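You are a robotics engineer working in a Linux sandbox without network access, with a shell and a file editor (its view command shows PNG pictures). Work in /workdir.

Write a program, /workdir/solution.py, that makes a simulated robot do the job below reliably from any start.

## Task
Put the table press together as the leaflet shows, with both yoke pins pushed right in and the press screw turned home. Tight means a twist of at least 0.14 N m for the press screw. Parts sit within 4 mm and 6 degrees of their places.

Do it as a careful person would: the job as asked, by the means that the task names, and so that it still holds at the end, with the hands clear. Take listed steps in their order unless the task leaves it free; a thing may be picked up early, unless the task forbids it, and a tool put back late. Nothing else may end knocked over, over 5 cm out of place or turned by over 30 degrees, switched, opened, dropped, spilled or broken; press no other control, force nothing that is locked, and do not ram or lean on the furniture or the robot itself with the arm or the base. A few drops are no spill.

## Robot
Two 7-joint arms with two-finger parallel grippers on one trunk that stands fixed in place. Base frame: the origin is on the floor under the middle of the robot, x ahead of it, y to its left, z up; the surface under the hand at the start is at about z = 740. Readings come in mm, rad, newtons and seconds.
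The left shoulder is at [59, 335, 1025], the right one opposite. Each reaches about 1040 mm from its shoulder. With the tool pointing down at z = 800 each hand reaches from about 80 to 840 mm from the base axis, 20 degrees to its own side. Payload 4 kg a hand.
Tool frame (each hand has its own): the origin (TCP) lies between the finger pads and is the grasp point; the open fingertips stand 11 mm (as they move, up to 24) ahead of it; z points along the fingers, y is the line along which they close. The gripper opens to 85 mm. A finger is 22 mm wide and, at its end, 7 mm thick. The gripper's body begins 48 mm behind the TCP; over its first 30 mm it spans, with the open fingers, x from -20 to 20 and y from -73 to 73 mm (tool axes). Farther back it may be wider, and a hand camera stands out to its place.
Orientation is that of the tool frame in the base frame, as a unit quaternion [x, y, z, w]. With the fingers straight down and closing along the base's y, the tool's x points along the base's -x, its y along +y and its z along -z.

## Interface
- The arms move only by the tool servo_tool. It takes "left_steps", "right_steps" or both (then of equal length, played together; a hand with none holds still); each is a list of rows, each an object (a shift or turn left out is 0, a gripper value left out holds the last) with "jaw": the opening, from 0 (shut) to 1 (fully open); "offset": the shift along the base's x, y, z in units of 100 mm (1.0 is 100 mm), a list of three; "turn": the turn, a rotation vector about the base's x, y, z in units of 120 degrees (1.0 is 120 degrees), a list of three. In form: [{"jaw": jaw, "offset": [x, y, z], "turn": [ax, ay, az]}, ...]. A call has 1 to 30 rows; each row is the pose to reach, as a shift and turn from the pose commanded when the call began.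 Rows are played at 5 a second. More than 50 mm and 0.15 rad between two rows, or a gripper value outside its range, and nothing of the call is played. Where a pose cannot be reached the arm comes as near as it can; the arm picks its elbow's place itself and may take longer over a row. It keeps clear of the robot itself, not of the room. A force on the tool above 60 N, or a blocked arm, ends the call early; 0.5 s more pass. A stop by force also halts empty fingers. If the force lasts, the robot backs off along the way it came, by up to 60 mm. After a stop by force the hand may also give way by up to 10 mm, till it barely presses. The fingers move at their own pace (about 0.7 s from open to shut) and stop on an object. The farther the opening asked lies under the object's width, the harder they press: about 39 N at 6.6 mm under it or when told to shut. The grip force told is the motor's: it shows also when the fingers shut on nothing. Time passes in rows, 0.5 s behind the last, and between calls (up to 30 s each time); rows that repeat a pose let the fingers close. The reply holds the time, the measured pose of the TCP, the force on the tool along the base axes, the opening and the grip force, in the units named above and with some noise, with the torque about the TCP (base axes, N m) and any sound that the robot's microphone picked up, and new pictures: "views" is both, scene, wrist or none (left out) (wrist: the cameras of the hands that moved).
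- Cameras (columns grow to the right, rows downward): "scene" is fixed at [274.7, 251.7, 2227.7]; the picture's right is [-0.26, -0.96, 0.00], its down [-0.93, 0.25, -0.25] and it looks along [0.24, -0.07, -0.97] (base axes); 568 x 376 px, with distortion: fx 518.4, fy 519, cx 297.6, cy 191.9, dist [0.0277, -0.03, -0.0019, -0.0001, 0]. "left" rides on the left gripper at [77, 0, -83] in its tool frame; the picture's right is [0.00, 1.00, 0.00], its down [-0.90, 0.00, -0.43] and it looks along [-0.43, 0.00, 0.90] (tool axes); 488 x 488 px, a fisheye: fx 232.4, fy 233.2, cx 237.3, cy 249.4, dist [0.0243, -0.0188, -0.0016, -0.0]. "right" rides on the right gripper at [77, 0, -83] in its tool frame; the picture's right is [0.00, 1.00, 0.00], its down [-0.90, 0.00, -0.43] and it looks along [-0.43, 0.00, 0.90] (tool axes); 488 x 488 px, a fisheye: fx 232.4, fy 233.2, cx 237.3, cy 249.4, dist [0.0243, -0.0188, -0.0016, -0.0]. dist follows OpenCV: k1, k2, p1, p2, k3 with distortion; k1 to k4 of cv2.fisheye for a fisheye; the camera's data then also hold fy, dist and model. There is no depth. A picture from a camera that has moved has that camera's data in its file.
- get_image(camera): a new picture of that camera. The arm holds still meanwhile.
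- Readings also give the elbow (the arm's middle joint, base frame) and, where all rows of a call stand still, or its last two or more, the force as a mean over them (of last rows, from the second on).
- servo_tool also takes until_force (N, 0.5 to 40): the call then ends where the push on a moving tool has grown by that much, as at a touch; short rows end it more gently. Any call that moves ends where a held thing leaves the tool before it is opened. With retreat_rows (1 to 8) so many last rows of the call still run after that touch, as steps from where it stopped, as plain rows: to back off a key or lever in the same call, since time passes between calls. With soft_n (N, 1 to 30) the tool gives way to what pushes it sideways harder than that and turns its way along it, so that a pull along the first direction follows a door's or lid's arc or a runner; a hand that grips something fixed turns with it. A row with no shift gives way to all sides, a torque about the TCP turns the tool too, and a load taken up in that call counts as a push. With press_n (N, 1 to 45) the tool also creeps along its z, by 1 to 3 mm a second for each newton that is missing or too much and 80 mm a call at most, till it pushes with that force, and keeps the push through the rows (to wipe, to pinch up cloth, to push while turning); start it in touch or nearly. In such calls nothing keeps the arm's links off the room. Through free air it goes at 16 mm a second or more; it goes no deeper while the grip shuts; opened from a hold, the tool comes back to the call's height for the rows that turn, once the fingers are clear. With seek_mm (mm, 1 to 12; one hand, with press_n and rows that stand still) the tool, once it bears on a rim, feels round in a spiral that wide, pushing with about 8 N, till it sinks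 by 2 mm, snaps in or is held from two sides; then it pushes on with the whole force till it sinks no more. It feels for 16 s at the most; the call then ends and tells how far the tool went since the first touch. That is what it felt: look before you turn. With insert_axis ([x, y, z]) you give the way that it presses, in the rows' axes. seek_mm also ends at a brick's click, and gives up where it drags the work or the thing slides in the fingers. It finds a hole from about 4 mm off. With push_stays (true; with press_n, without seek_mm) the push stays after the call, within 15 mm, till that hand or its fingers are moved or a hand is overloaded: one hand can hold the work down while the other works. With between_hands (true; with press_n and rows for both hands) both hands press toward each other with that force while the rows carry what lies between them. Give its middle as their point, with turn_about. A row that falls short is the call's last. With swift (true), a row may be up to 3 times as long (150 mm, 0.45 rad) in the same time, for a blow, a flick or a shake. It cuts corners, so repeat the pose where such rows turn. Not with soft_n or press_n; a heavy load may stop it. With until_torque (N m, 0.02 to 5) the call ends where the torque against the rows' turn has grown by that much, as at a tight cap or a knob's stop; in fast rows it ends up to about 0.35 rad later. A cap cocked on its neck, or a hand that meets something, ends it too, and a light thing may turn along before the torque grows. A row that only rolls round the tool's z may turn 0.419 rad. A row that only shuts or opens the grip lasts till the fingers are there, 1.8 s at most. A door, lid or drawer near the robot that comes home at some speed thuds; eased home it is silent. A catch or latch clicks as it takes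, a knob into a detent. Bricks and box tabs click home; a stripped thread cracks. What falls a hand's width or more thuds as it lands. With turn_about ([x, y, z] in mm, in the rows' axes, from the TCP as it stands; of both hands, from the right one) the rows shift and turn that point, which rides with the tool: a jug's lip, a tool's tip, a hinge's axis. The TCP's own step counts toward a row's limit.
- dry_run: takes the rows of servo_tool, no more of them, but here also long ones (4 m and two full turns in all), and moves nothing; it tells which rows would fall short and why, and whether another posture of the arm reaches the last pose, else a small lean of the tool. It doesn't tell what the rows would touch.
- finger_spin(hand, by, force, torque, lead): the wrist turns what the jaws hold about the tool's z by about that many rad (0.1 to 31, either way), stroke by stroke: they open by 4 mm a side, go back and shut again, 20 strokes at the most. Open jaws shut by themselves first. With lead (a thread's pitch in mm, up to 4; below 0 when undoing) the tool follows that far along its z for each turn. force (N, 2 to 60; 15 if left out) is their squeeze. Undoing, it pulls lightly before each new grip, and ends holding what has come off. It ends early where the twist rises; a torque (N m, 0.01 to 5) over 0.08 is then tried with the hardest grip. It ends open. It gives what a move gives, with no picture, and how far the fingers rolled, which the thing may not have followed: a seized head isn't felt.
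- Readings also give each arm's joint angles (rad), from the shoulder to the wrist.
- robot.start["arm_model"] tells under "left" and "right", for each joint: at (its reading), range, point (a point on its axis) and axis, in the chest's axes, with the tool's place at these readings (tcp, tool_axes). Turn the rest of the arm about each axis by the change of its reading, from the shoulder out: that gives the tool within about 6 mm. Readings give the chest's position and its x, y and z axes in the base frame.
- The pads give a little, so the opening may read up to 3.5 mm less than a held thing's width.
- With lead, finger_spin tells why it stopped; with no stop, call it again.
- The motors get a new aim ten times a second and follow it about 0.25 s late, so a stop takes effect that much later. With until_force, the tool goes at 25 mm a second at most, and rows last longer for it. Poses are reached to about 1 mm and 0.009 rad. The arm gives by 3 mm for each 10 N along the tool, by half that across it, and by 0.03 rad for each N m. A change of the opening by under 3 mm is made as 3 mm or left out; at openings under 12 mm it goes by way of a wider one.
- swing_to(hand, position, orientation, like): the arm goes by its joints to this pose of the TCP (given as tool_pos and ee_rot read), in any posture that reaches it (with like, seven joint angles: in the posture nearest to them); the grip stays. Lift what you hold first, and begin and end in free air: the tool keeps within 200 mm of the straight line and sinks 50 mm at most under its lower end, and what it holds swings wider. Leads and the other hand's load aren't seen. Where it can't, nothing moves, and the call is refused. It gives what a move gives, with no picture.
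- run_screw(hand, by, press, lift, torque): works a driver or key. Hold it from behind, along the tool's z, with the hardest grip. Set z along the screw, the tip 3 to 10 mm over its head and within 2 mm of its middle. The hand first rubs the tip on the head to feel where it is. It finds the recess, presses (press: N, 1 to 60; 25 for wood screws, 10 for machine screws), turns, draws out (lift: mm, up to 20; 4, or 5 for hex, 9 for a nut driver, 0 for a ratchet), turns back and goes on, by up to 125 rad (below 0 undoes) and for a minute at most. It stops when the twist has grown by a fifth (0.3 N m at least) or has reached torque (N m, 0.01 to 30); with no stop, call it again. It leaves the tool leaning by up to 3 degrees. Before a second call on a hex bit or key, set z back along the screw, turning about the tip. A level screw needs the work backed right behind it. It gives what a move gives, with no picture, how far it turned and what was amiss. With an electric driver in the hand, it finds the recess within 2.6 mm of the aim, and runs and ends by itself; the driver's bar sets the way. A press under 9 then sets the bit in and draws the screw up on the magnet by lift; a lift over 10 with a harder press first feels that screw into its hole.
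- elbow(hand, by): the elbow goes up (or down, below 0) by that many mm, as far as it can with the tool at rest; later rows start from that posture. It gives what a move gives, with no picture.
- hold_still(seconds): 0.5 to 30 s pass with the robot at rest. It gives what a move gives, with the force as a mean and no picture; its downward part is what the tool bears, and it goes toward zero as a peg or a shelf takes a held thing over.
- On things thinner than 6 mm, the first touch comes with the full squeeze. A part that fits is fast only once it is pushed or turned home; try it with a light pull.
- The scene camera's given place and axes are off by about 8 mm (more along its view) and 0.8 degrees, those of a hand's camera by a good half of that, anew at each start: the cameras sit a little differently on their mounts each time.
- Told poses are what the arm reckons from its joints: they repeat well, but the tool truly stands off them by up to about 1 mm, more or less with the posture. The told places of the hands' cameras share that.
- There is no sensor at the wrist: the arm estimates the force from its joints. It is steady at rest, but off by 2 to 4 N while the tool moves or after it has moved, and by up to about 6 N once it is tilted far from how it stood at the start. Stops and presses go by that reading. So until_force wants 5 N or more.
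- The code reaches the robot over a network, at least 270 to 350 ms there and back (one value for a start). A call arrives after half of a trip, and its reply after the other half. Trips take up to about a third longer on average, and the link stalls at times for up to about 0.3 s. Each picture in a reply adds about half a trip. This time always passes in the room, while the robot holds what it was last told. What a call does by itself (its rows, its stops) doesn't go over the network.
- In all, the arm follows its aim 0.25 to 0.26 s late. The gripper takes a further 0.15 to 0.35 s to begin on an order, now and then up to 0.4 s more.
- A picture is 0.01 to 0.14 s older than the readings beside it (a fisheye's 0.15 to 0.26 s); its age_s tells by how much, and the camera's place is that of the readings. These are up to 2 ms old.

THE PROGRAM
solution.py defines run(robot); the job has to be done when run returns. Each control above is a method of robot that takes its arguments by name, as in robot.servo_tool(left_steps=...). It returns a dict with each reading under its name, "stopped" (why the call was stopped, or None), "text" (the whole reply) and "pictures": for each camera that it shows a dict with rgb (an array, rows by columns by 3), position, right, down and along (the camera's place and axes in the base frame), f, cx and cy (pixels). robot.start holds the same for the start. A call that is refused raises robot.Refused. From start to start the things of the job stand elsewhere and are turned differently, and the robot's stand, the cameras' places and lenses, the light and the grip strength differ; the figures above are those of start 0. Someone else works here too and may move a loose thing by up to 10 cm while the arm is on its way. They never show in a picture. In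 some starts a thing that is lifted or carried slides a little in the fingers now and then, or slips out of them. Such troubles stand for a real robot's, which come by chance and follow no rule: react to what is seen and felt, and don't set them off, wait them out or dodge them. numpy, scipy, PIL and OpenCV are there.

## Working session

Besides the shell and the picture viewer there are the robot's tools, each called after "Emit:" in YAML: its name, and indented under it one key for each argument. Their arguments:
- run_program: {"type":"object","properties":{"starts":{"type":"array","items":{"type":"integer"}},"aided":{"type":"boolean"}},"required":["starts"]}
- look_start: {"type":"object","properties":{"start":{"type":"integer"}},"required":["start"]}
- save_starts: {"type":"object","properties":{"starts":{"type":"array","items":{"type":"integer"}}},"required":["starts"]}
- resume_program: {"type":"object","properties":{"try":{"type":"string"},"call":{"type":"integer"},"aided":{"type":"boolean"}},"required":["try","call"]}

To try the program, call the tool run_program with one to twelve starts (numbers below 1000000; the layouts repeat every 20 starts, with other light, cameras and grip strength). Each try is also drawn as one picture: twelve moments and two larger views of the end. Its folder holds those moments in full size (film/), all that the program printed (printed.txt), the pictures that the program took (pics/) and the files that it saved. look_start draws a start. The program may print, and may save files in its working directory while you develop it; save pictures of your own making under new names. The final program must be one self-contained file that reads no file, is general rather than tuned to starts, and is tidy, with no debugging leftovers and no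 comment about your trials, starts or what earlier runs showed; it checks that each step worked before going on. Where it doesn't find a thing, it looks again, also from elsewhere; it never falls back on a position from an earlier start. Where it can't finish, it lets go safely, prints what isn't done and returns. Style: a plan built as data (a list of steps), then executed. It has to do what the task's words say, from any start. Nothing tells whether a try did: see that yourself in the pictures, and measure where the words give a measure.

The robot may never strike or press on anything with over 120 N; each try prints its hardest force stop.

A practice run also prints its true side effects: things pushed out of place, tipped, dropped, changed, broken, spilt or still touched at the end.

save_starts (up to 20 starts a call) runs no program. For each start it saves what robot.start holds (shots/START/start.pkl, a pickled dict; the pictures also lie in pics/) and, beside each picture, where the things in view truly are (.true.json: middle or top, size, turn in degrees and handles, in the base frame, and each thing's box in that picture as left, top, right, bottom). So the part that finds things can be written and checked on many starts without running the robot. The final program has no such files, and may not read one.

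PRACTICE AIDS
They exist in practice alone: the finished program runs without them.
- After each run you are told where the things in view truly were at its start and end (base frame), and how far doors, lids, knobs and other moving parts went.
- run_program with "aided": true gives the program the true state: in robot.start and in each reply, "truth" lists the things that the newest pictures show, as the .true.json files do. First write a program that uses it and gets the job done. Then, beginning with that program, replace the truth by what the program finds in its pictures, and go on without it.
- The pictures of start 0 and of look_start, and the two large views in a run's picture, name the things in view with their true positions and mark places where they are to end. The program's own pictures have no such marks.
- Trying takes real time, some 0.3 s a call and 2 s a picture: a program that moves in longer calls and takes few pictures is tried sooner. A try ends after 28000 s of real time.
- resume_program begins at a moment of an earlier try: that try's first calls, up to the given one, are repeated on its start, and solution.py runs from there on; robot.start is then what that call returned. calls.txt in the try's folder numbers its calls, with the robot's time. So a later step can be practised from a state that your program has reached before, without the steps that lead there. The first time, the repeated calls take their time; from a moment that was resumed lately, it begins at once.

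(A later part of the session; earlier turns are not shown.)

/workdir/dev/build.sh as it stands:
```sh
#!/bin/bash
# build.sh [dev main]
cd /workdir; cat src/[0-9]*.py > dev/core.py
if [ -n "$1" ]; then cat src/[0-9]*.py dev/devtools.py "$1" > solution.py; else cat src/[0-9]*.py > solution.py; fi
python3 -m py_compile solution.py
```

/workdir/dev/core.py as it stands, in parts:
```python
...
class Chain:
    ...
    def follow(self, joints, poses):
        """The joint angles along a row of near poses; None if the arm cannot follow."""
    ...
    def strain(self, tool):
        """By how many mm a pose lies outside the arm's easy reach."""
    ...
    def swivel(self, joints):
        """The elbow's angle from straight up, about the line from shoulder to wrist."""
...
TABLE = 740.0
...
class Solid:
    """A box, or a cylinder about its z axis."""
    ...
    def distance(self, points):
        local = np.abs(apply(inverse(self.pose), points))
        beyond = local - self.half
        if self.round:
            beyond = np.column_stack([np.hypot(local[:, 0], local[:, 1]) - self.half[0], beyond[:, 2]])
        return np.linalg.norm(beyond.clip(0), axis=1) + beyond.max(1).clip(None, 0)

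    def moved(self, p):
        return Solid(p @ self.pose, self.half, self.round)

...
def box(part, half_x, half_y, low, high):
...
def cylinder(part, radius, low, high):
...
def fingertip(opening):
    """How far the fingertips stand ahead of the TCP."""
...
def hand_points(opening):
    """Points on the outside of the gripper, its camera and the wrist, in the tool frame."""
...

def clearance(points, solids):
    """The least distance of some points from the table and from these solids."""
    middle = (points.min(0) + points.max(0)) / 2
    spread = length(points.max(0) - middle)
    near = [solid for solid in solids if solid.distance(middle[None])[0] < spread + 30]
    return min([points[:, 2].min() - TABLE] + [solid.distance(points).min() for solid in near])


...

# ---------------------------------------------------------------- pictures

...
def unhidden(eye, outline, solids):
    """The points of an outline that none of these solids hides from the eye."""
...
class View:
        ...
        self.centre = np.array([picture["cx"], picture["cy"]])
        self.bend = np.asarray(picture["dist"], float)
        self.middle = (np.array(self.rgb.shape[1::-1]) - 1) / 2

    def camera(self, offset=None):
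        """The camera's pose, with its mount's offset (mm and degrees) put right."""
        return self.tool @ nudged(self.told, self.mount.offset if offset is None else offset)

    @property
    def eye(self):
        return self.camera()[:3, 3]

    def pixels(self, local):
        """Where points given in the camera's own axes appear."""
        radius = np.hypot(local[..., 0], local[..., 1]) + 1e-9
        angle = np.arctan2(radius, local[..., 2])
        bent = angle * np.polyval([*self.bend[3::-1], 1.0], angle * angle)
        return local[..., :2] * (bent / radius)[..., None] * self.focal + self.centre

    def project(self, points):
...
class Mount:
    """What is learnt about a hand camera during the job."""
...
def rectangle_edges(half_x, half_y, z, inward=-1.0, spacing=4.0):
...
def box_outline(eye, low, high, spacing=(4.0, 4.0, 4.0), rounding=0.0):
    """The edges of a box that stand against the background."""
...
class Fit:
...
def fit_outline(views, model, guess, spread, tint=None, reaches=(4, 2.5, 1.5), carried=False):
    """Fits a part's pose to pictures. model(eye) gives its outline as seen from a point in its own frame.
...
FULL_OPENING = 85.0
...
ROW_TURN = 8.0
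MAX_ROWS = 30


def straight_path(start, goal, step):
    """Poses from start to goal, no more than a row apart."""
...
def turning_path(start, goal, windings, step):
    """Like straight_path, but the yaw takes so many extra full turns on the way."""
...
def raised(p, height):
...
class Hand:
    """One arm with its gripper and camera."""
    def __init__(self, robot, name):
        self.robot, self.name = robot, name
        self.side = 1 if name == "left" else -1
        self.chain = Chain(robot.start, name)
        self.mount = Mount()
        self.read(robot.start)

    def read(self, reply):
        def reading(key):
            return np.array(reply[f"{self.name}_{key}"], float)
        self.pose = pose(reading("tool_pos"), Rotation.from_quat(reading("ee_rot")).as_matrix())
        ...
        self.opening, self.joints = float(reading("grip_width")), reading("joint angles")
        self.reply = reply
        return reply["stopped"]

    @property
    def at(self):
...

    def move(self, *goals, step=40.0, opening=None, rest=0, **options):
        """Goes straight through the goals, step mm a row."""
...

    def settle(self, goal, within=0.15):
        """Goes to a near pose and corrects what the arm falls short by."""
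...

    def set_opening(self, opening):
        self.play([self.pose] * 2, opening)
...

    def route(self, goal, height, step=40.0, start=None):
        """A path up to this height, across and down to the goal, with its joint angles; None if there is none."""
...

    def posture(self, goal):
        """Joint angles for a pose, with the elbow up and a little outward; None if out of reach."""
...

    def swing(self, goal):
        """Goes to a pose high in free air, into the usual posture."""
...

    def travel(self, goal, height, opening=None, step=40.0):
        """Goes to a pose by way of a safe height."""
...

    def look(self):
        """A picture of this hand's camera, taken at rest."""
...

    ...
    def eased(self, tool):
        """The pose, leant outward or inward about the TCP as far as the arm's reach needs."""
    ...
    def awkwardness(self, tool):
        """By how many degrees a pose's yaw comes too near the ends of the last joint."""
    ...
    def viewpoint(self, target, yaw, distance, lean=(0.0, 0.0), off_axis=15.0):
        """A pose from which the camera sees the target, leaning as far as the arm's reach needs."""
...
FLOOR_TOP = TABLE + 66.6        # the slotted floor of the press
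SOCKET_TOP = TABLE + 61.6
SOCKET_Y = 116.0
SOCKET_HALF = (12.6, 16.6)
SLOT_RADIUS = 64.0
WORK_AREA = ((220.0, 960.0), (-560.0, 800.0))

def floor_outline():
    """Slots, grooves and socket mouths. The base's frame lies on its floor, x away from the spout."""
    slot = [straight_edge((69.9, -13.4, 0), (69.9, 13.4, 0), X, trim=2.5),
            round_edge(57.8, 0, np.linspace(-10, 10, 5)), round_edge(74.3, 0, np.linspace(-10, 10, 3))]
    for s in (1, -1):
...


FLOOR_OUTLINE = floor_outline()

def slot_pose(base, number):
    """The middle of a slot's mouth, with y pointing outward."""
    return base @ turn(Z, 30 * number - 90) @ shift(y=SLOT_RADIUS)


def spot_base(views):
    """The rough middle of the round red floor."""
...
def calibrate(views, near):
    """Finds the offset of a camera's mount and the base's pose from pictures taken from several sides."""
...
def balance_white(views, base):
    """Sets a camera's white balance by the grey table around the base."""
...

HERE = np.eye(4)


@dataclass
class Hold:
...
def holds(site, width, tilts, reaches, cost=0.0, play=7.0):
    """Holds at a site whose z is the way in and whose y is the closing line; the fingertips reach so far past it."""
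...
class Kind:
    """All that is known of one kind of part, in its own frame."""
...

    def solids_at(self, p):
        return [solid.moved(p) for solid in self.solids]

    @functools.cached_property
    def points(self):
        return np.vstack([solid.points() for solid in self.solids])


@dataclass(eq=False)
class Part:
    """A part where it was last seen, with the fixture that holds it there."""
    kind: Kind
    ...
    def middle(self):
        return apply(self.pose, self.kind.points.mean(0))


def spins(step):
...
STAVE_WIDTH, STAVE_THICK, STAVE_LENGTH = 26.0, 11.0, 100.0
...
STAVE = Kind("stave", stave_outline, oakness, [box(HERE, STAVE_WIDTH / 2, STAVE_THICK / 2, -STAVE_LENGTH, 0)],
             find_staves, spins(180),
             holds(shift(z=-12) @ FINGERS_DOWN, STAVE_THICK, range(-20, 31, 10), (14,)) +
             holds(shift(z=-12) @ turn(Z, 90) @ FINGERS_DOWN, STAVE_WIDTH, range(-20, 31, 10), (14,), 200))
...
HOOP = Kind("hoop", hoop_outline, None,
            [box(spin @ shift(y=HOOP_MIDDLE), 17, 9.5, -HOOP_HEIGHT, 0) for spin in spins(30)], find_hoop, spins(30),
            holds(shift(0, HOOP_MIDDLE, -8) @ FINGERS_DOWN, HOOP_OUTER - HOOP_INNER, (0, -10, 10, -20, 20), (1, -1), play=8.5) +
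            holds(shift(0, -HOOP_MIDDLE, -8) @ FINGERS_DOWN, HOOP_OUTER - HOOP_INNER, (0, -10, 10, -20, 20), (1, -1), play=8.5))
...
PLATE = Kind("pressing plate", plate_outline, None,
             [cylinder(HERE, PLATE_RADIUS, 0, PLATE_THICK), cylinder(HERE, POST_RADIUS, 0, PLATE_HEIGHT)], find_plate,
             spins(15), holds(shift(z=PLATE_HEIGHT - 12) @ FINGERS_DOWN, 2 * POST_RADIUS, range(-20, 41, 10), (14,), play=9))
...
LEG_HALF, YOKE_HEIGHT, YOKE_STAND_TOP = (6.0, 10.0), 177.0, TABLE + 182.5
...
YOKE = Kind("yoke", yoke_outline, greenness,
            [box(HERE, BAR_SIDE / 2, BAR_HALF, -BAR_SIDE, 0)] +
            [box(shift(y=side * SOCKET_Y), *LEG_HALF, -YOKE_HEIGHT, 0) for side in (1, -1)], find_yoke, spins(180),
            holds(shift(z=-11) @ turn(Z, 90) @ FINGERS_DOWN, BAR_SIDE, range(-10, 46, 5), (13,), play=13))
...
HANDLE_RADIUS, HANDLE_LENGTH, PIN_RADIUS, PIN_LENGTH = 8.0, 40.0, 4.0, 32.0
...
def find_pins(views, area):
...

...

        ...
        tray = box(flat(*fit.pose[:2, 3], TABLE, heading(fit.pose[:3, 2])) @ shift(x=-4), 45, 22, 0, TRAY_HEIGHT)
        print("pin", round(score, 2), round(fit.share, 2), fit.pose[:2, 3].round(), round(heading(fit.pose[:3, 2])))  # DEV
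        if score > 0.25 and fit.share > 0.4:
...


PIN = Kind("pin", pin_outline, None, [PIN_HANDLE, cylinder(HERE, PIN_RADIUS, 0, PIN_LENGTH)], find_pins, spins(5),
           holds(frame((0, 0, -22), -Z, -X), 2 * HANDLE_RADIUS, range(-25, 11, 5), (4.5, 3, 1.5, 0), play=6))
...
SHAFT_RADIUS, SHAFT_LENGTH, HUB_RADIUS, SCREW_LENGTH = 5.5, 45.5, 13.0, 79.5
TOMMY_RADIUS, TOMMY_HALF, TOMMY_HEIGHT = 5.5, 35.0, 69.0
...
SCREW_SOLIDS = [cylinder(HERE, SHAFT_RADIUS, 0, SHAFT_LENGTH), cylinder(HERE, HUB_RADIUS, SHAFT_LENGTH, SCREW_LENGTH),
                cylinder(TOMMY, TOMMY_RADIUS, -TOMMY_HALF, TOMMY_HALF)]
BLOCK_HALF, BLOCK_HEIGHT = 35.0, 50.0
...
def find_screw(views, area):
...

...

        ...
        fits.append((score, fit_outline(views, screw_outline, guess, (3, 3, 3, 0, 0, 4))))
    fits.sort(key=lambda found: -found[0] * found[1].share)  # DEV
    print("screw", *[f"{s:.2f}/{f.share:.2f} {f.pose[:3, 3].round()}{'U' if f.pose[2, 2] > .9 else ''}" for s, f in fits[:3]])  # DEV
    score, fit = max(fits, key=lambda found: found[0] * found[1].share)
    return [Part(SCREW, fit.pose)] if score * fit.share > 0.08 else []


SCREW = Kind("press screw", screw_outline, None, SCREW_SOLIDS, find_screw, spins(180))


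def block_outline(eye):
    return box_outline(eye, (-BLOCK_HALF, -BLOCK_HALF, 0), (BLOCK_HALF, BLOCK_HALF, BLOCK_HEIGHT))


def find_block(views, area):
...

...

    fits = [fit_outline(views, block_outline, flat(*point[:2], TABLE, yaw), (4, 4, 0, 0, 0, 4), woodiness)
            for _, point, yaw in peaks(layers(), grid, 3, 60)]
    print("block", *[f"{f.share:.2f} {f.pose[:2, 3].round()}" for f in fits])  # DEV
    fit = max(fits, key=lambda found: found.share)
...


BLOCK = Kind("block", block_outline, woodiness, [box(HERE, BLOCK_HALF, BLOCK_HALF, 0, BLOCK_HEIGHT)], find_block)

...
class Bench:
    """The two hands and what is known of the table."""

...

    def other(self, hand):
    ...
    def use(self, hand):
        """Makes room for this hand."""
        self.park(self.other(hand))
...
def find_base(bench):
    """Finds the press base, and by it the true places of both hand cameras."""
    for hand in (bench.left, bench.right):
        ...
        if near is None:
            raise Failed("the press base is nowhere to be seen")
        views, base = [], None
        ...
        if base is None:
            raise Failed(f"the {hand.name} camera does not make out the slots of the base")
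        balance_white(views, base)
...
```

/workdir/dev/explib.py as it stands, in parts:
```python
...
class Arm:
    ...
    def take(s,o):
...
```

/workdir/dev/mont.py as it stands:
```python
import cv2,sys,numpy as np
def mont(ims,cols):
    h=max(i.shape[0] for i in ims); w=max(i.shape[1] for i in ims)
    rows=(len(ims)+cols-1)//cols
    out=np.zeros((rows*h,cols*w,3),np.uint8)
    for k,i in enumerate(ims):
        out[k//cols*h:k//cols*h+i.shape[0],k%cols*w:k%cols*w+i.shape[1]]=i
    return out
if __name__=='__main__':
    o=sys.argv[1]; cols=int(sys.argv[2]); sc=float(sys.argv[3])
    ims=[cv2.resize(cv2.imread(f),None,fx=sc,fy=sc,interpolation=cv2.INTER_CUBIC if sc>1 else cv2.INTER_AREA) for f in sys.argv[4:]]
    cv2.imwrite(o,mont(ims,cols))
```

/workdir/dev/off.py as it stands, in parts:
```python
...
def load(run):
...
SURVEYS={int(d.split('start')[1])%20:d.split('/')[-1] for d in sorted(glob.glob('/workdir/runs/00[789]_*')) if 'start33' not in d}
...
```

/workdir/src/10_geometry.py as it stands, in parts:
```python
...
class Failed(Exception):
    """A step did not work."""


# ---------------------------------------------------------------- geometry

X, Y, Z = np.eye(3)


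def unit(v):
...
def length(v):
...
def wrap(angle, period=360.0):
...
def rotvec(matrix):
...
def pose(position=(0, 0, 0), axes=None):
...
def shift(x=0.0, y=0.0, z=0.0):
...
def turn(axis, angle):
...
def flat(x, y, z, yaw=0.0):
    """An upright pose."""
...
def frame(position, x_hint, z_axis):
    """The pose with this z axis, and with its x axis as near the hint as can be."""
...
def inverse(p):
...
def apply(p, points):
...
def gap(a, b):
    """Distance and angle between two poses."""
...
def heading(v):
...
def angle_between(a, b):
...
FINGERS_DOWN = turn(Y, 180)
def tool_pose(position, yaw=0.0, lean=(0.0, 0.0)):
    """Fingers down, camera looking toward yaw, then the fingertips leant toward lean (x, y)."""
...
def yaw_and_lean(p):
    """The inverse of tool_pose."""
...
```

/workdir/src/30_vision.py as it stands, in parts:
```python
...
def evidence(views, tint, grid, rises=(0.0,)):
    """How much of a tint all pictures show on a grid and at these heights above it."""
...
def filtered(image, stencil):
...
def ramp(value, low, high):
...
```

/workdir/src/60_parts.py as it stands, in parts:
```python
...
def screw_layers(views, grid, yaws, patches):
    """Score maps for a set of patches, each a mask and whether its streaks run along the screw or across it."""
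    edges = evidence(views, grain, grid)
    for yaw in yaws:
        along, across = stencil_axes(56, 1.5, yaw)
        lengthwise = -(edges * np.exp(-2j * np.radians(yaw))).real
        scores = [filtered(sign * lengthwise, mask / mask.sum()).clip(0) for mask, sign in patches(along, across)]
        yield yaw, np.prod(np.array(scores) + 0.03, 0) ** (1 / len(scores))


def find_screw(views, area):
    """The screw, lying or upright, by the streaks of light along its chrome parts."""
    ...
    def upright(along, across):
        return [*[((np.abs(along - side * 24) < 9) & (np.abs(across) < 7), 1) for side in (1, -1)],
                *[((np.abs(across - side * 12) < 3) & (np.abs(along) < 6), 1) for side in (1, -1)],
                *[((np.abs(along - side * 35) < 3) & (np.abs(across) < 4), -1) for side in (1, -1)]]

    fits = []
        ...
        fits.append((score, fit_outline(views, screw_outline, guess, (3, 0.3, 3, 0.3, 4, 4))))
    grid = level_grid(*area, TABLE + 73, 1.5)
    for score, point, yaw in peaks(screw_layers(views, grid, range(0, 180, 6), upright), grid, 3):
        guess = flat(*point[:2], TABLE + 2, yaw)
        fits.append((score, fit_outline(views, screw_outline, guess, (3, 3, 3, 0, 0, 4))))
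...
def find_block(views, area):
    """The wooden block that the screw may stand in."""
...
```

View /workdir/v/a.png

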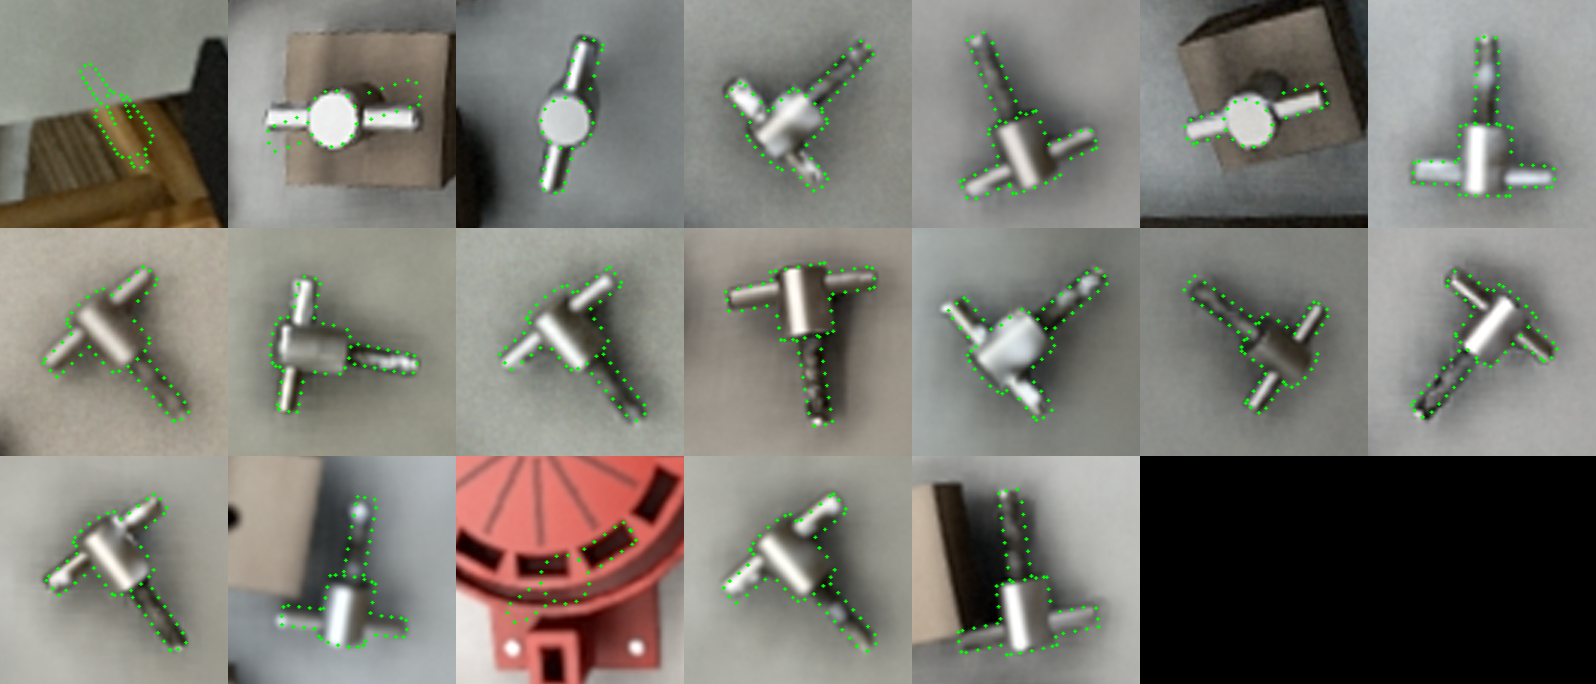

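```bash
cd /workdir; python3 - <<'E'
s=open('src/60_parts.py').read()
s=s.replace('''    edges = evidence(views, grain, grid)
''','''    edges, grey = evidence(views, grain, grid), evidence(views, greyness, grid)
''')
s=s.replace('''        scores = [filtered(sign * lengthwise, mask / mask.sum()).clip(0) for mask, sign in patches(along, across)]
        yield yaw, np.prod(np.array(scores) + 0.03, 0) ** (1 / len(scores))
''','''        masks = patches(along, across)
        scores = np.array([filtered(sign * lengthwise, mask / mask.sum()).clip(0) + 0.03 for mask, sign in masks])
        whole = sum(mask for mask, _ in masks)
        yield yaw, scores.prod(0) ** (1 / len(masks)) * ramp(filtered(grey, whole / whole.sum()), 0.15, 0.55)
''')
s=s.replace('''        return [*[((np.abs(along - side * 24) < 9) & (np.abs(across) < 7), 1) for side in (1, -1)],
                *[((np.abs(across - side * 12) < 3) & (np.abs(along) < 6), 1) for side in (1, -1)],
                *[((np.abs(along - side * 35) < 3) & (np.abs(across) < 4), -1) for side in (1, -1)]]
''','''        return [*[((np.abs(along - side * 24) < 9) & (np.abs(across) < 7), 1) for side in (1, -1)],
                *[((np.abs(across - side * 11) < 4) & (np.abs(along) < 5), 1) for side in (1, -1)],
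                *[((np.abs(along - side * 35) < 3) & (np.abs(across) < 4), -1) for side in (1, -1)]]
''')
s=s.replace("TABLE + 73, 1.5)","TABLE + 76, 1.5)").replace("guess = flat(*point[:2], TABLE + 2, yaw)","guess = flat(*point[:2], TABLE + 3, yaw)")
open('src/60_parts.py','w').write(s)
E
dev/build.sh; cat > /tmp/s.py <<'E'
import sys; sys.path.insert(0,'/workdir/dev')
from off import *
for L in sorted(SURVEYS):
    vs,H=load(SURVEYS[L]); rv=[v for v in vs if v.name=='survey' and v.hand=='right']
    b=H['right']['base'][:3,3]; A=((b[0]-150,b[0]+390),(b[1]-560,b[1]-40))
    print(L,end=' '); S=find_screw(rv,A)
vs,H=load('015_start25'); find_screw(vs[15:18],((430,750),(-410,-90)));find_block(vs[15:18],((430,750),(-410,-90)))
find_screw(vs[0:3:2],((330,550),(-410,-90)))
E
python3 /tmp/s.py
```

```text
0 screw 0.30/0.54 [ 825. -117.  745.]U 0.30/0.37 [ 540. -425.  740.]U 0.24/0.41 [ 498. -243.  746.]
1 screw 0.34/0.57 [ 583. -152.  743.]U 0.32/0.46 [ 455. -181.  745.] 0.31/0.43 [ 391. -141.  746.]
2 screw 0.34/0.66 [ 652. -207.  739.]U 0.32/0.50 [ 435. -229.  746.] 0.27/0.42 [ 364. -278.  746.]
3 screw 0.39/0.53 [832. -18. 746.] 0.29/0.41 [ 570. -174.  746.] 0.28/0.41 [540. 100. 746.]
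4 screw 0.51/0.54 [710.  11. 746.] 0.29/0.39 [503. -95. 745.]U 0.27/0.32 [560. 133. 746.]
5 screw 0.41/0.65 [ 591. -250.  744.]U 0.29/0.47 [ 425. -243.  745.] 0.29/0.47 [ 365. -241.  745.]
6 screw 0.46/0.54 [748.  54. 745.] 0.28/0.41 [497. -35. 746.] 0.21/0.44 [ 552. -104.  741.]U
7 screw 0.48/0.55 [802. -27. 745.] 0.24/0.43 [ 515. -186.  745.]U 0.31/0.34 [ 465. -165.  746.]
8 screw 0.46/0.66 [ 855. -167.  746.] 0.27/0.50 [596. -74. 746.] 0.26/0.51 [ 407. -298.  746.]
9 screw 0.47/0.49 [ 725. -236.  746.] 0.38/0.46 [ 329. -101.  746.] 0.33/0.42 [ 377. -250.  748.]U
10 screw 0.49/0.57 [ 724. -155.  745.] 0.32/0.51 [ 375. -169.  746.] 0.34/0.41 [ 377. -207.  743.]U
11 screw 0.43/0.58 [800.  51. 745.] 0.25/0.46 [521. -85. 744.]U 0.26/0.41 [ 512. -128.  743.]U
12 screw 0.56/0.54 [ 829. -142.  745.] 0.33/0.38 [481. -96. 746.] 0.33/0.34 [ 731. -202.  746.]
14 screw 0.54/0.55 [ 746. -106.  745.] 0.34/0.49 [ 555. -213.  744.]U 0.29/0.41 [ 512. -226.  746.]
15 screw 0.39/0.69 [ 826. -179.  746.] 0.29/0.42 [423. -30. 746.] 0.28/0.37 [ 524. -168.  741.]U
16 screw 0.40/0.54 [ 741. -215.  745.] 0.27/0.35 [547.  52. 745.] 0.27/0.34 [ 493. -140.  746.]U
17 screw 0.32/0.37 [ 500. -245.  745.] 0.28/0.40 [ 506. -231.  747.]U 0.30/0.38 [ 379. -280.  746.]
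18 screw 0.44/0.57 [705. -80. 745.] 0.32/0.33 [ 408. -174.  746.] 0.24/0.39 [ 430. -198.  737.]U
19 screw 0.39/0.43 [ 626. -133.  746.] 0.27/0.47 [ 486. -129.  743.]U 0.36/0.33 [ 559. -242.  746.]
screw 0.36/0.48 [ 594. -250.  744.]U 0.27/0.38 [ 459. -211.  744.]U 0.25/0.33 [ 448. -284.  746.]
block 0.14 [ 642. -374.] 0.37 [ 586. -251.] 0.11 [ 467. -358.]
screw 0.26/0.32 [ 380. -275.  743.]U 0.28/0.31 [ 459. -307.  742.]U 0.27/0.31 [ 443. -260.  746.]
```

```bash
cd /workdir; python3 - <<'E'
s=open('src/25_solids.py').read()
s=s[:s.index('def clearance(')]+'''def clearance(points, solids, enough=30.0):
    """The least distance of some points from these solids, as far as it is under enough."""
    least = enough
    if solids:
        lows, highs = np.array([solid.bounds for solid in solids]).transpose(1, 0, 2) + [[[-enough]], [[enough]]]
        points = points[points[:, 2] < highs[:, 2].max()]
        near = (highs > points.min(0, initial=np.inf)).all(1) & (lows < points.max(0, initial=-np.inf)).all(1)
        for k in np.flatnonzero(near):
            least = solids[k].distance(points[((points > lows[k]) & (points < highs[k])).all(1)]).min(initial=least)
    return float(least)


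TABLE_TOP = box(flat(600, 100, TABLE), 2000, 2000, -200, 0)
'''
s=s.replace('''    def moved(self, p):''','''    @functools.cached_property
    def bounds(self):
        reach = np.abs(self.pose[:3, :3]) @ self.half
        return np.array([self.pose[:3, 3] - reach, self.pose[:3, 3] + reach])

    def moved(self, p):''')
s=s.replace("beyond.max(1).clip(None, 0)","np.minimum(beyond.max(1), 0)")
open('src/25_solids.py','w').write(s)

s=open('src/10_geometry.py').read()
s=s.replace('''    """A step did not work."""
''','''    """A step did not work."""


class Slipped(Failed):
    """The part has left the fingers."""
''')
s=s.replace("X, Y, Z = np.eye(3)\n","X, Y, Z = np.eye(3)\nHERE = np.eye(4)\n")
open('src/10_geometry.py','w').write(s)

s=open('src/40_hand.py').read()
s=s.replace('''        self.mount = Mount()
''','''        self.mount = Mount()
        self.base = None        # the press base, as this arm and its camera reckon
        self.load = None        # what it holds
''')
s=s.replace('''        self.reply = reply
        return''','''        self.reply = reply
        if self.load and self.opening < self.load.width - 5:
            raise Slipped(f"the {self.load.kind.name} slipped out of the {self.name} hand")
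        return''')
a=s.index('    def route('); b=s.index('    def posture(')
s=s[:a]+'''    def points(self, opening=None):
        """The outside of the hand and its load, in the tool frame."""
        own = hand_points(round(self.opening if opening is None else opening))
        return np.vstack([own, apply(self.load.held, self.load.kind.points)]) if self.load else own

    def route(self, goal, solids, points):
        """A path up, across clear of these solids and down to the goal; None if the arm can follow none."""
        spin = wrap(yaw_and_lean(goal)[0] - yaw_and_lean(self.pose)[0])
        ways = [n for n in (0, -1, 1) if abs(self.joints[6] - self.side * 0.85 * np.radians(spin + 360 * n)) < 4.2]
        tries = 0
        for height in np.arange(min(self.at[2], goal[2, 3]), 1250, 25):
            top, over = (self.eased(raised(p, height)) if p[2, 3] < height else p for p in (self.pose, goal))
            up = straight_path(self.pose, top, TRAVEL_STEP) if top is not self.pose else []
            down = straight_path(over, goal, TRAVEL_STEP) if over is not goal else []
            options = []
            for windings in ways:
                across = turning_path(top, over, windings, TRAVEL_STEP)
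                if any(clearance(apply(p, points), solids) < TRAVEL_MARGIN for p in [over, top] + across):
                    continue
                tries += 1
                path = up + across + down
                track = self.chain.follow(self.joints, path)
                if track is None or abs(self.chain.swivel(track[-1])) > 80:
                    continue
                if self.chain.room(track) > min(0.06, self.chain.room(self.joints) - 0.02):
                    options.append((min(self.chain.room(track[-1]), 0.3) - 0.001 * len(path), windings, path))
            if options or tries > 5:
                return max(options)[2] if options else None
        return None

'''+s[b:]
a=s.index('    def travel('); b=s.index('    def look(')
s=s[:a]+'''    def travel(self, goal, solids, opening=None):
        """Goes to a pose without touching these solids."""
        points = np.vstack([self.points(), self.points(opening)])
        for attempt in range(3):
            if gap(self.pose, goal)[0] < 1 and gap(self.pose, goal)[1] < 1 and opening is None:
                return
            path = self.route(goal, solids, points) if attempt < 2 else None
            if path:
                stopped = self.play(path, opening)
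            else:
                sweep = np.linalg.norm(points[points[:, 2] > -40], axis=1).max()
                height = max(solid.bounds[1, 2] for solid in solids if solid.bounds[0, 2] < TABLE + 200) + 70 + sweep
                trace("   SWING", self.name, round(height), attempt)  # DEV
                self.move(self.eased(raised(self.pose, height)))
                self.swing(self.eased(raised(goal, height)))
                stopped = self.move(goal, opening=opening)
            distance, angle = gap(self.pose, goal)
            if distance < 5 and angle < 3:
                return
            trace("   SHORT", self.name, round(distance), round(angle), stopped, where(goal), self.joints)  # DEV
            if stopped and "force" in stopped:
                break
        raise Failed(f"the {self.name} hand did not get to {goal[:3, 3].round()}")

'''+s[b:]
s=s.replace("MAX_ROWS = 30\n","MAX_ROWS = 30\nTRAVEL_STEP, TRAVEL_MARGIN = 40.0, 20.0\n")
s=s.replace("def move(self, *goals, step=40.0,","def move(self, *goals, step=TRAVEL_STEP,")
a=s.index('    def settle('); b=s.index('    def set_opening(')
s=s[:a]+s[b:]
open('src/40_hand.py','w').write(s)

s=open('src/50_base.py').read()
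s=s.replace('''def slot_pose(base, number):
    """The middle of a slot's mouth, with y pointing outward."""
    return base @ turn(Z, 30 * number - 90) @ shift(y=SLOT_RADIUS)
''','''PAN_RADIUS, BELOW_FLOOR = 93.0, TABLE - FLOOR_TOP
BASE_SOLIDS = [cylinder(HERE, PAN_RADIUS, BELOW_FLOOR, -9), cylinder(HERE, 77, BELOW_FLOOR, 0),
               box(shift(x=-100), 16, 12, BELOW_FLOOR, -9), box(HERE, 50, 140, BELOW_FLOOR, BELOW_FLOOR + 10),
               box(HERE, SOCKET_HALF[0], SOCKET_Y + SOCKET_HALF[1], BELOW_FLOOR, SOCKET_TOP - FLOOR_TOP)]
''').replace("floor_outline()\n\n\nPAN","floor_outline()\nPAN")
open('src/50_base.py','w').write(s)

s=open('src/60_parts.py').read()
s=s.replace("HERE = np.eye(4)\n\n\n","")
s=s.replace('''    @property
    def solids(self):
        return self.kind.solids_at(self.pose)
''','''    @functools.cached_property
    def solids(self):
        return [solid.moved(self.pose) for solid in self.kind.solids]

    @property
    def points(self):
        return apply(self.pose, self.kind.points)
''').replace('''    def solids_at(self, p):
        return [solid.moved(p) for solid in self.solids]

''','').replace("return apply(self.pose, self.kind.points.mean(0))","return self.points.mean(0)")
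s=s.replace('''SCREW = Kind("press screw", screw_outline, None, SCREW_SOLIDS, find_screw, spins(180))
''','''def screw_holds():
    """By the hub from above, by the hub from the side, and by an arm of the tommy bar."""
    found = holds(shift(z=SCREW_LENGTH - 12) @ FINGERS_DOWN, 2 * HUB_RADIUS, range(-40, 41, 10), (14, 8), play=9)
    for camera in (Z, -Z):
        for height, play in itertools.product((49, 46), (9, 5)):
            found += holds(frame(height * Z, camera, -Y), 2 * HUB_RADIUS, range(-30, 31, 10), (9, 6, 3),
                           cost=20 + 3 * (49 - height) + 5 * (9 - play), play=play)
    for camera, arm in itertools.product((X, -X), (28, -28)):
        found += holds(frame((arm, 0, TOMMY_HEIGHT), camera, -Y), 2 * TOMMY_RADIUS, range(-20, 21, 10), (10, 6), cost=120)
    return found


SCREW = Kind("press screw", screw_outline, None, SCREW_SOLIDS, find_screw, spins(180), screw_holds())
''')
s=s.replace("find_pins, spins(5)","find_pins, spins(10)")
s=s.replace("    return box_outline(eye, (-BLOCK_HALF, -BLOCK_HALF, 0), (BLOCK_HALF, BLOCK_HALF, BLOCK_HEIGHT))","    return rectangle_edges(BLOCK_HALF, BLOCK_HALF, BLOCK_HEIGHT)")
s=s.replace("(4, 4, 0, 0, 0, 4), woodiness)","(4, 4, 0, 0, 0, 4))").replace('Kind("block", block_outline, woodiness,','Kind("block", block_outline, None,')
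s=s.replace('''    return [Part(SCREW, fit.pose)] if score * fit.share > 0.08 else []
''','''    return [Part(SCREW, fit.pose) for score, fit in fits if score * fit.share > 0.1]
''').replace('''    fits.sort(key=lambda found: -found[0] * found[1].share)  # DEV
''','''    fits.sort(key=lambda found: -found[0] * found[1].share)
''').replace('''    score, fit = max(fits, key=lambda found: found[0] * found[1].share)
    return [Part(SCREW''','''    return [Part(SCREW''')
s=s.replace('        print("pin"','        trace("     pin"').replace('    print("screw"','    trace("     screw"').replace('    print("block"','    trace("     block"')
open('src/60_parts.py','w').write(s)
E
cat > src/70_bench.py <<'E'


# ---------------------------------------------------------------- the bench

COUNTS = {STAVE: 12, YOKE: 1, HOOP: 1, PLATE: 1, PIN: 2, BLOCK: 1, SCREW: 1}
TABLE_AROUND_BASE = ((-150.0, 400.0), (-570.0, 590.0))
UNSEEN = box(flat(600, 100, TABLE), 2000, 2000, 0, YOKE_STAND_TOP - TABLE)
LEAFLET = [box(shift(500, 300), 190, 330, BELOW_FLOOR, 90), box(shift(500, 300), 100, 330, BELOW_FLOOR, 200)]
TOURS = [[(-40, 230, 90), (220, 170, 90), (220, 440, 90), (-40, 440, 90)],
         [(60, 460, 150), (280, 330, 150), (250, 60, 150), (40, 200, 150), (-80, 100, 30)]]


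class Bench:
    """The two hands and what is known of the table."""

    def __init__(self, robot):
        self.robot = robot
        self.hands = self.left, self.right = Hand(robot, "left"), Hand(robot, "right")
        self.base, self.press = None, []
        self.loose, self.fitted, self.fixtures = [], [], []
        self.filled = set()
        self.busy = self.right

    def solids(self, without=None):
        """All that stands on the table. Until the tall yoke is found, it may stand anywhere."""
        parts = [part for part in self.loose + self.fitted if part is not without]
        unseen = [] if any(part.kind is YOKE for part in self.loose + self.fitted) or YOKE in self.carried() else [UNSEEN]
        return self.press + self.fixtures + unseen + [solid for part in parts for solid in part.solids + part.fixture]

    def carried(self):
        return [hand.load.kind for hand in self.hands if hand.load]

    def travel(self, hand, goal, opening=None):
        hand.travel(goal, self.solids() + [TABLE_TOP], opening)

    def park(self, hand):
        if gap(hand.pose, hand.rest)[0] > 10:
            self.travel(hand, hand.rest)

    def use(self, hand):
        """Makes room for this hand."""
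        self.park(self.right if hand is self.left else self.left)
        self.busy = hand
        return hand

    def nearer(self, point):
        return min(self.hands, key=lambda hand: length((point - hand.chain.shoulder)[:2]))

    def views(self, hand, stations):
        """Pictures from those of these poses that the hand can take."""
        pictures = []
        for station in stations:
            while clearance(apply(station, hand.points()), self.solids()) < TRAVEL_MARGIN:
                station = hand.eased(shift(z=15) @ station)
            if hand.posture(station) is not None:
                self.travel(self.use(hand), station)
                pictures.append(hand.look())
        return pictures

    def of_kind(self, kind):
        return [part for part in self.loose if part.kind is kind]

    def missing(self, kind):
        return COUNTS[kind] - sum(part.kind is kind for part in self.loose + self.fitted)

    def forget(self, part):
        self.loose.remove(part)
        self.fixtures += part.fixture

    def take_stock(self, views, area, kinds):
        """Notes anew what stands in an area of the table."""
        table = np.array(TABLE_AROUND_BASE) + self.base[:2, 3:]
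        area = np.clip(area, table[:, :1], table[:, 1:])
        self.loose = [part for part in self.loose if part.kind not in kinds or
                      not ((area[:, 0] < part.middle[:2]) & (part.middle[:2] < area[:, 1])).all()]
        for kind in kinds:
            if views and self.missing(kind) > 0:
                for part in kind.find(views, area):
                    others = self.press + [solid for other in self.loose + self.fitted for solid in other.solids]
                    core = (part.points + part.middle) / 2
                    if self.missing(kind) > 0 and clearance(core, others) > 0:
                        self.loose.append(part)
                        trace("  found", kind.name, part.pose[:3, 3].round(), part.pose[:3, 2])  # DEV

    def tour(self, hand, stations, kinds):
        """Looks over this hand's side of the table."""
        x, y = self.base[:2, 3]
        views = self.views(hand, [hand.viewpoint(np.array([x + dx, y + hand.side * dy, TABLE]), hand.side * yaw, 400,
                                                 off_axis=20) for dx, dy, yaw in stations])
        self.take_stock(views, (WORK_AREA[0], sorted((y - hand.side * 70, y + hand.side * 900))), kinds)

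    def look_around(self, point, kinds, reach=170.0):
        """Looks closely at one place, from three sides."""
        hand = self.nearer(point)
        ahead = heading(hand.outward(point))
        views = self.views(hand, [hand.viewpoint(point, ahead + hand.side * yaw, 270, off_axis=18) for yaw in (60, 150, 240)])
        self.take_stock(views, point[:2, None] + [-reach, reach], kinds)

    def search(self, kind):
        """Looks over the table, first in the usual way and then from elsewhere, till such a part is found."""
        for stations, hand in itertools.product(TOURS, self.hands):
            if not self.of_kind(kind):
                self.tour(hand, stations, [kind])
        if not self.of_kind(kind):
            raise Failed(f"no {kind.name} is to be seen")


def find_base(bench):
    """Finds the press base, and by it the true places of both hand cameras."""
    for hand in bench.hands:
        hand.swing(hand.rest)
    near = None
    for hand in bench.hands:
        bench.use(hand)
        for x, y in ((480, 150), (650, 150), (480, -100), (480, 400)):
            if near is None:
                views = bench.views(hand, [hand.viewpoint(np.array([x, y, FLOOR_TOP]), 0, 340, off_axis=20)])
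                near = spot_base(views) if views else None
        if near is None:
            raise Failed("the press base is nowhere to be seen")
        views, base = [], None
        for yaw, distance, tilt in ((0, 190, 0), (0, 200, 25), (90, 180, 0), (180, 190, 0), (135, 230, 0), (45, 230, 0)):
            station = hand.viewpoint(near, hand.side * yaw, distance, tilt * turn(Z, hand.side * yaw)[:2, 0])
            hand.travel(station, [TABLE_TOP] if views else [UNSEEN])
            views.append(hand.look())
            base = calibrate(views, near) if len(views) >= 4 else None
            if base is not None:
                break
        if base is None:
            raise Failed(f"the {hand.name} camera does not make out the slots of the base")
        balance_white(views, base)
        hand.base = bench.base = base
        near = base[:3, 3]
    bench.press = [solid.moved(bench.base) for solid in BASE_SOLIDS + LEAFLET]


def survey(bench):
    for hand in (bench.right, bench.left):
        bench.tour(hand, TOURS[0], list(COUNTS))
E
cat > src/80_fit.py <<'E'


# ---------------------------------------------------------------- choosing a grip

@dataclass(eq=False)
class Seat:
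    """Where a part belongs, in the frame of the press base."""
    home: np.ndarray
    way: np.ndarray             # the direction in which it goes in
    depth: float                # from the mouth to home
    hover: float                # how far before the mouth it is brought
    pitch: float                # between the places that are tried at the mouth
    turns: list                 # the turns of the part that suit as well
    push: float = 12.0

    def out(self, base, distance):
        """The shift that draws a part so far out of home."""
        return shift(*(base[:3, :3] @ self.way * -distance))


@dataclass
class Job:
    part: Part
    seat: Seat
    hand: Hand
    hold: Hold
    take: np.ndarray            # the part's turn for picking it up, among its like ones
    put: np.ndarray             # and for putting it in


def backed_off(tool, share=1.0):
    """The pose from which open fingers come to a grip, and to which they leave it."""
    return shift(z=25 * share) @ tool @ shift(z=-25 * share)


def effort(hand, hold, tools, solids, support):
    """How awkward it is for an open hand to pass through these poses; infinite if it cannot."""
    if any(hand.chain.strain(tool) > 0 for tool in tools):
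        return np.inf
    points, room = hand_points(round(hold.opening)), 10.0
    if clearance(apply(tools[0], points), support, 2.0) < 0.7:
        return np.inf
    for tool in tools:
        room = clearance(apply(tool, points), solids, room)
        if room < 2.5:
            return np.inf
    return hand.awkwardness(tools[0]) + 0.4 * angle_between(tools[0][:3, 2], -Z) + 60 / (room - 1.5)


def best_take(part, hand, hold, solids):
    options = [(np.inf, 0)]
    for k, like in enumerate(part.kind.alike):
        tool = part.pose @ like @ hold.tool
        if angle_between(tool[:3, 2], -Z) < 55:
            tools = [tool, backed_off(tool, 0.4), backed_off(tool)]
            options.append((effort(hand, hold, tools, solids, part.fixture + [TABLE_TOP]), k))
    return min(options)


def best_put(seat, hand, hold, solids):
    options = [(np.inf, 0)]
    for k, like in enumerate(seat.turns):
        tool = hand.base @ seat.home @ like @ hold.tool
        if angle_between(tool[:3, 2], -Z) < 95:
            tools = [tool, backed_off(tool), *(seat.out(hand.base, d) @ tool for d in (seat.depth, seat.depth + seat.hover))]
            options.append((effort(hand, hold, tools, solids, []), k))
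    return min(options)


def choose_job(bench, parts, seats):
    """Shares out the seats among the parts, each with a hand and a hold, and tells which to do first."""
    ways = list(itertools.product(bench.hands, parts[0].kind.holds))
    around = [bench.solids(without=part) + part.solids for part in parts]
    takes = np.array([[best_take(part, *way, solids) for way in ways] for part, solids in zip(parts, around)])
    usable, solids = np.isfinite(takes[..., 0]).any(0), bench.solids()
    puts = np.array([[best_put(seat, *way, solids) if use else (np.inf, 0) for way, use in zip(ways, usable)]
                     for seat in seats])
    takes[..., 0] += [[hold.cost + 0.02 * length((part.middle - hand.chain.shoulder)[:2]) for hand, hold in ways]
                      for part in parts]
    while True:
        costs = takes[:, None, :, 0] + puts[None, :, :, 0]
        pairs = [(i, j, costs[i, j].argmin()) for i, j in zip(*linear_sum_assignment(costs.min(-1).clip(None, 1e5)))]
        pairs = [pair for pair in pairs if np.isfinite(costs[pair])]
        if not pairs:
            return None
        i, j, k = max(pairs, key=lambda p: (ways[p[2]][1].cost >= 100, ways[p[2]][0] is bench.busy, parts[p[0]].middle[0]))
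        job = Job(parts[i], seats[j], *ways[k], parts[i].kind.alike[int(takes[i, k, 1])], seats[j].turns[int(puts[j, k, 1])])
        if job.hand.posture(job.part.pose @ job.take @ job.hold.tool) is None:
            takes[i, k, 0] = np.inf
        elif job.hand.posture(job.hand.base @ job.seat.home @ job.put @ job.hold.tool) is None:
            puts[j, k, 0] = np.inf
        else:
            trace("JOB", job.part.kind.name, job.hand.name, len(pairs), "cost", round(costs[i, j, k]), "w", job.hold.width, "take", where(job.part.pose @ job.take @ job.hold.tool), "put", where(job.hand.base @ job.seat.home @ job.put @ job.hold.tool))  # DEV
            return job


# ---------------------------------------------------------------- picking up and putting in

@dataclass
class Load:
    """A part in the fingers."""
    kind: Kind
    held: np.ndarray            # its pose in the tool frame
    width: float
    job: Job
    origin: np.ndarray          # where it was picked up


def refit(views, kind, guess, spread, hidden_by=(), axes=HERE, **options):
    """Fits a part's pose with the spread given in other axes, which ride with the part."""
    to_part = inverse(guess) @ axes
    screens = [solid.moved(inverse(guess)) for solid in hidden_by]

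    def model(eye):
        eye = apply(to_part, eye)
        return moved(inverse(to_part), unhidden(eye, kind.outline(eye), screens))

    fit = fit_outline(views, model, axes, spread, kind.tint, **options)
    return Fit(fit.pose @ inverse(to_part), fit.share, fit.count)


def pick_up(bench, job):
    hand, hold, part = bench.use(job.hand), job.hold, job.part
    TAG[0] = "pre " + part.kind.name  # DEV
    bench.travel(hand, backed_off(part.pose @ job.take @ hold.tool), hold.opening)
    fit = refit([hand.look()], part.kind, part.pose, (3, 3, 0, 0, 0, 2), axes=pose(part.middle), reaches=(7, 4, 2.5, 1.5))
    note("pre", fit, part.pose)  # DEV
    if fit.share < 0.35:
        bench.forget(part)
        bench.look_around(part.middle, [part.kind])
        raise Failed(f"the {part.kind.name} is not where it was")
    lying = fit.pose @ job.take
    tool = lying @ hold.tool
    hand.move(backed_off(tool, 0.6), tool, step=12, until_force=10)
    trace("  at", (inverse(tool) @ hand.pose)[:3, 3], hand.force)  # DEV
    if gap(hand.pose, tool)[0] < 4:
        hand.set_opening(0)
    if abs(hand.opening - hold.width) > 3.5:
        width = hand.opening
        hand.set_opening(hold.opening)
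        hand.move(backed_off(tool))
        bench.forget(part)
        bench.look_around(part.middle, [part.kind])
        raise Failed(f"the fingers missed the {part.kind.name}: they stand {width} mm apart")
    bench.forget(part)
    drift = inverse(hand.pose) @ tool
    hand.load = Load(part.kind, shift(drift[0, 3], 0, drift[2, 3]) @ inverse(hold.tool), hand.opening, job, lying)
    outward = unit((part.middle - bench.base[:3, 3]) * (1, 1, 0))
    under_pan = max(0.0, PAN_RADIUS + 6 - np.linalg.norm((part.points - bench.base[:3, 3])[:, :2], axis=1).min())
    if under_pan > 0:
        hand.move(shift(z=4) @ hand.pose, shift(*(under_pan * outward + 5 * Z)) @ hand.pose, step=5)
    rise = max([TABLE + 10] + [solid.bounds[1, 2] for solid in part.fixture]) + 8 - part.points[:, 2].min()
    hand.move(shift(z=rise) @ hand.pose, step=12)


def look_at_load(hand, view):
    """Notes how the part really sits in the fingers."""
    load = hand.load
    pads = shift(z=fingertip(load.width) - 12)
    fit = refit([view], load.kind, load.held, (2, 0.3, 1.5, 0.3, 2, 0.4), axes=pads, carried=True, reaches=(7, 4, 2.5, 1.5))
    note("held", fit, load.held)  # DEV
    if fit.share > 0.45:
        load.held = fit.pose


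def look_at_base(bench, hand, view):
    """The base as this picture shows it, which takes out the arm's small errors in this posture."""
    solids = [solid for part in bench.fitted + [Part(hand.load.kind, hand.pose @ hand.load.held)] for solid in part.solids]
    screens = [Solid(inverse(hand.base) @ solid.pose, tuple(np.array(solid.half) + 2)) for solid in solids]
    fit = fit_outline([view], lambda eye: unhidden(eye, FLOOR_OUTLINE, screens), hand.base, (2, 2, 2, 0.5, 0.5, 0.5), bright_red)
    note("base", fit, hand.base)  # DEV
    return fit.pose if fit.share > 0.4 and fit.count > 40 else hand.base


def spiral(pitch, count):
    """So many points of a honeycomb, from its middle outward."""
    points = [pitch * np.array([i + j / 2, j * 0.866]) for i, j in itertools.product(range(-6, 7), repeat=2)]
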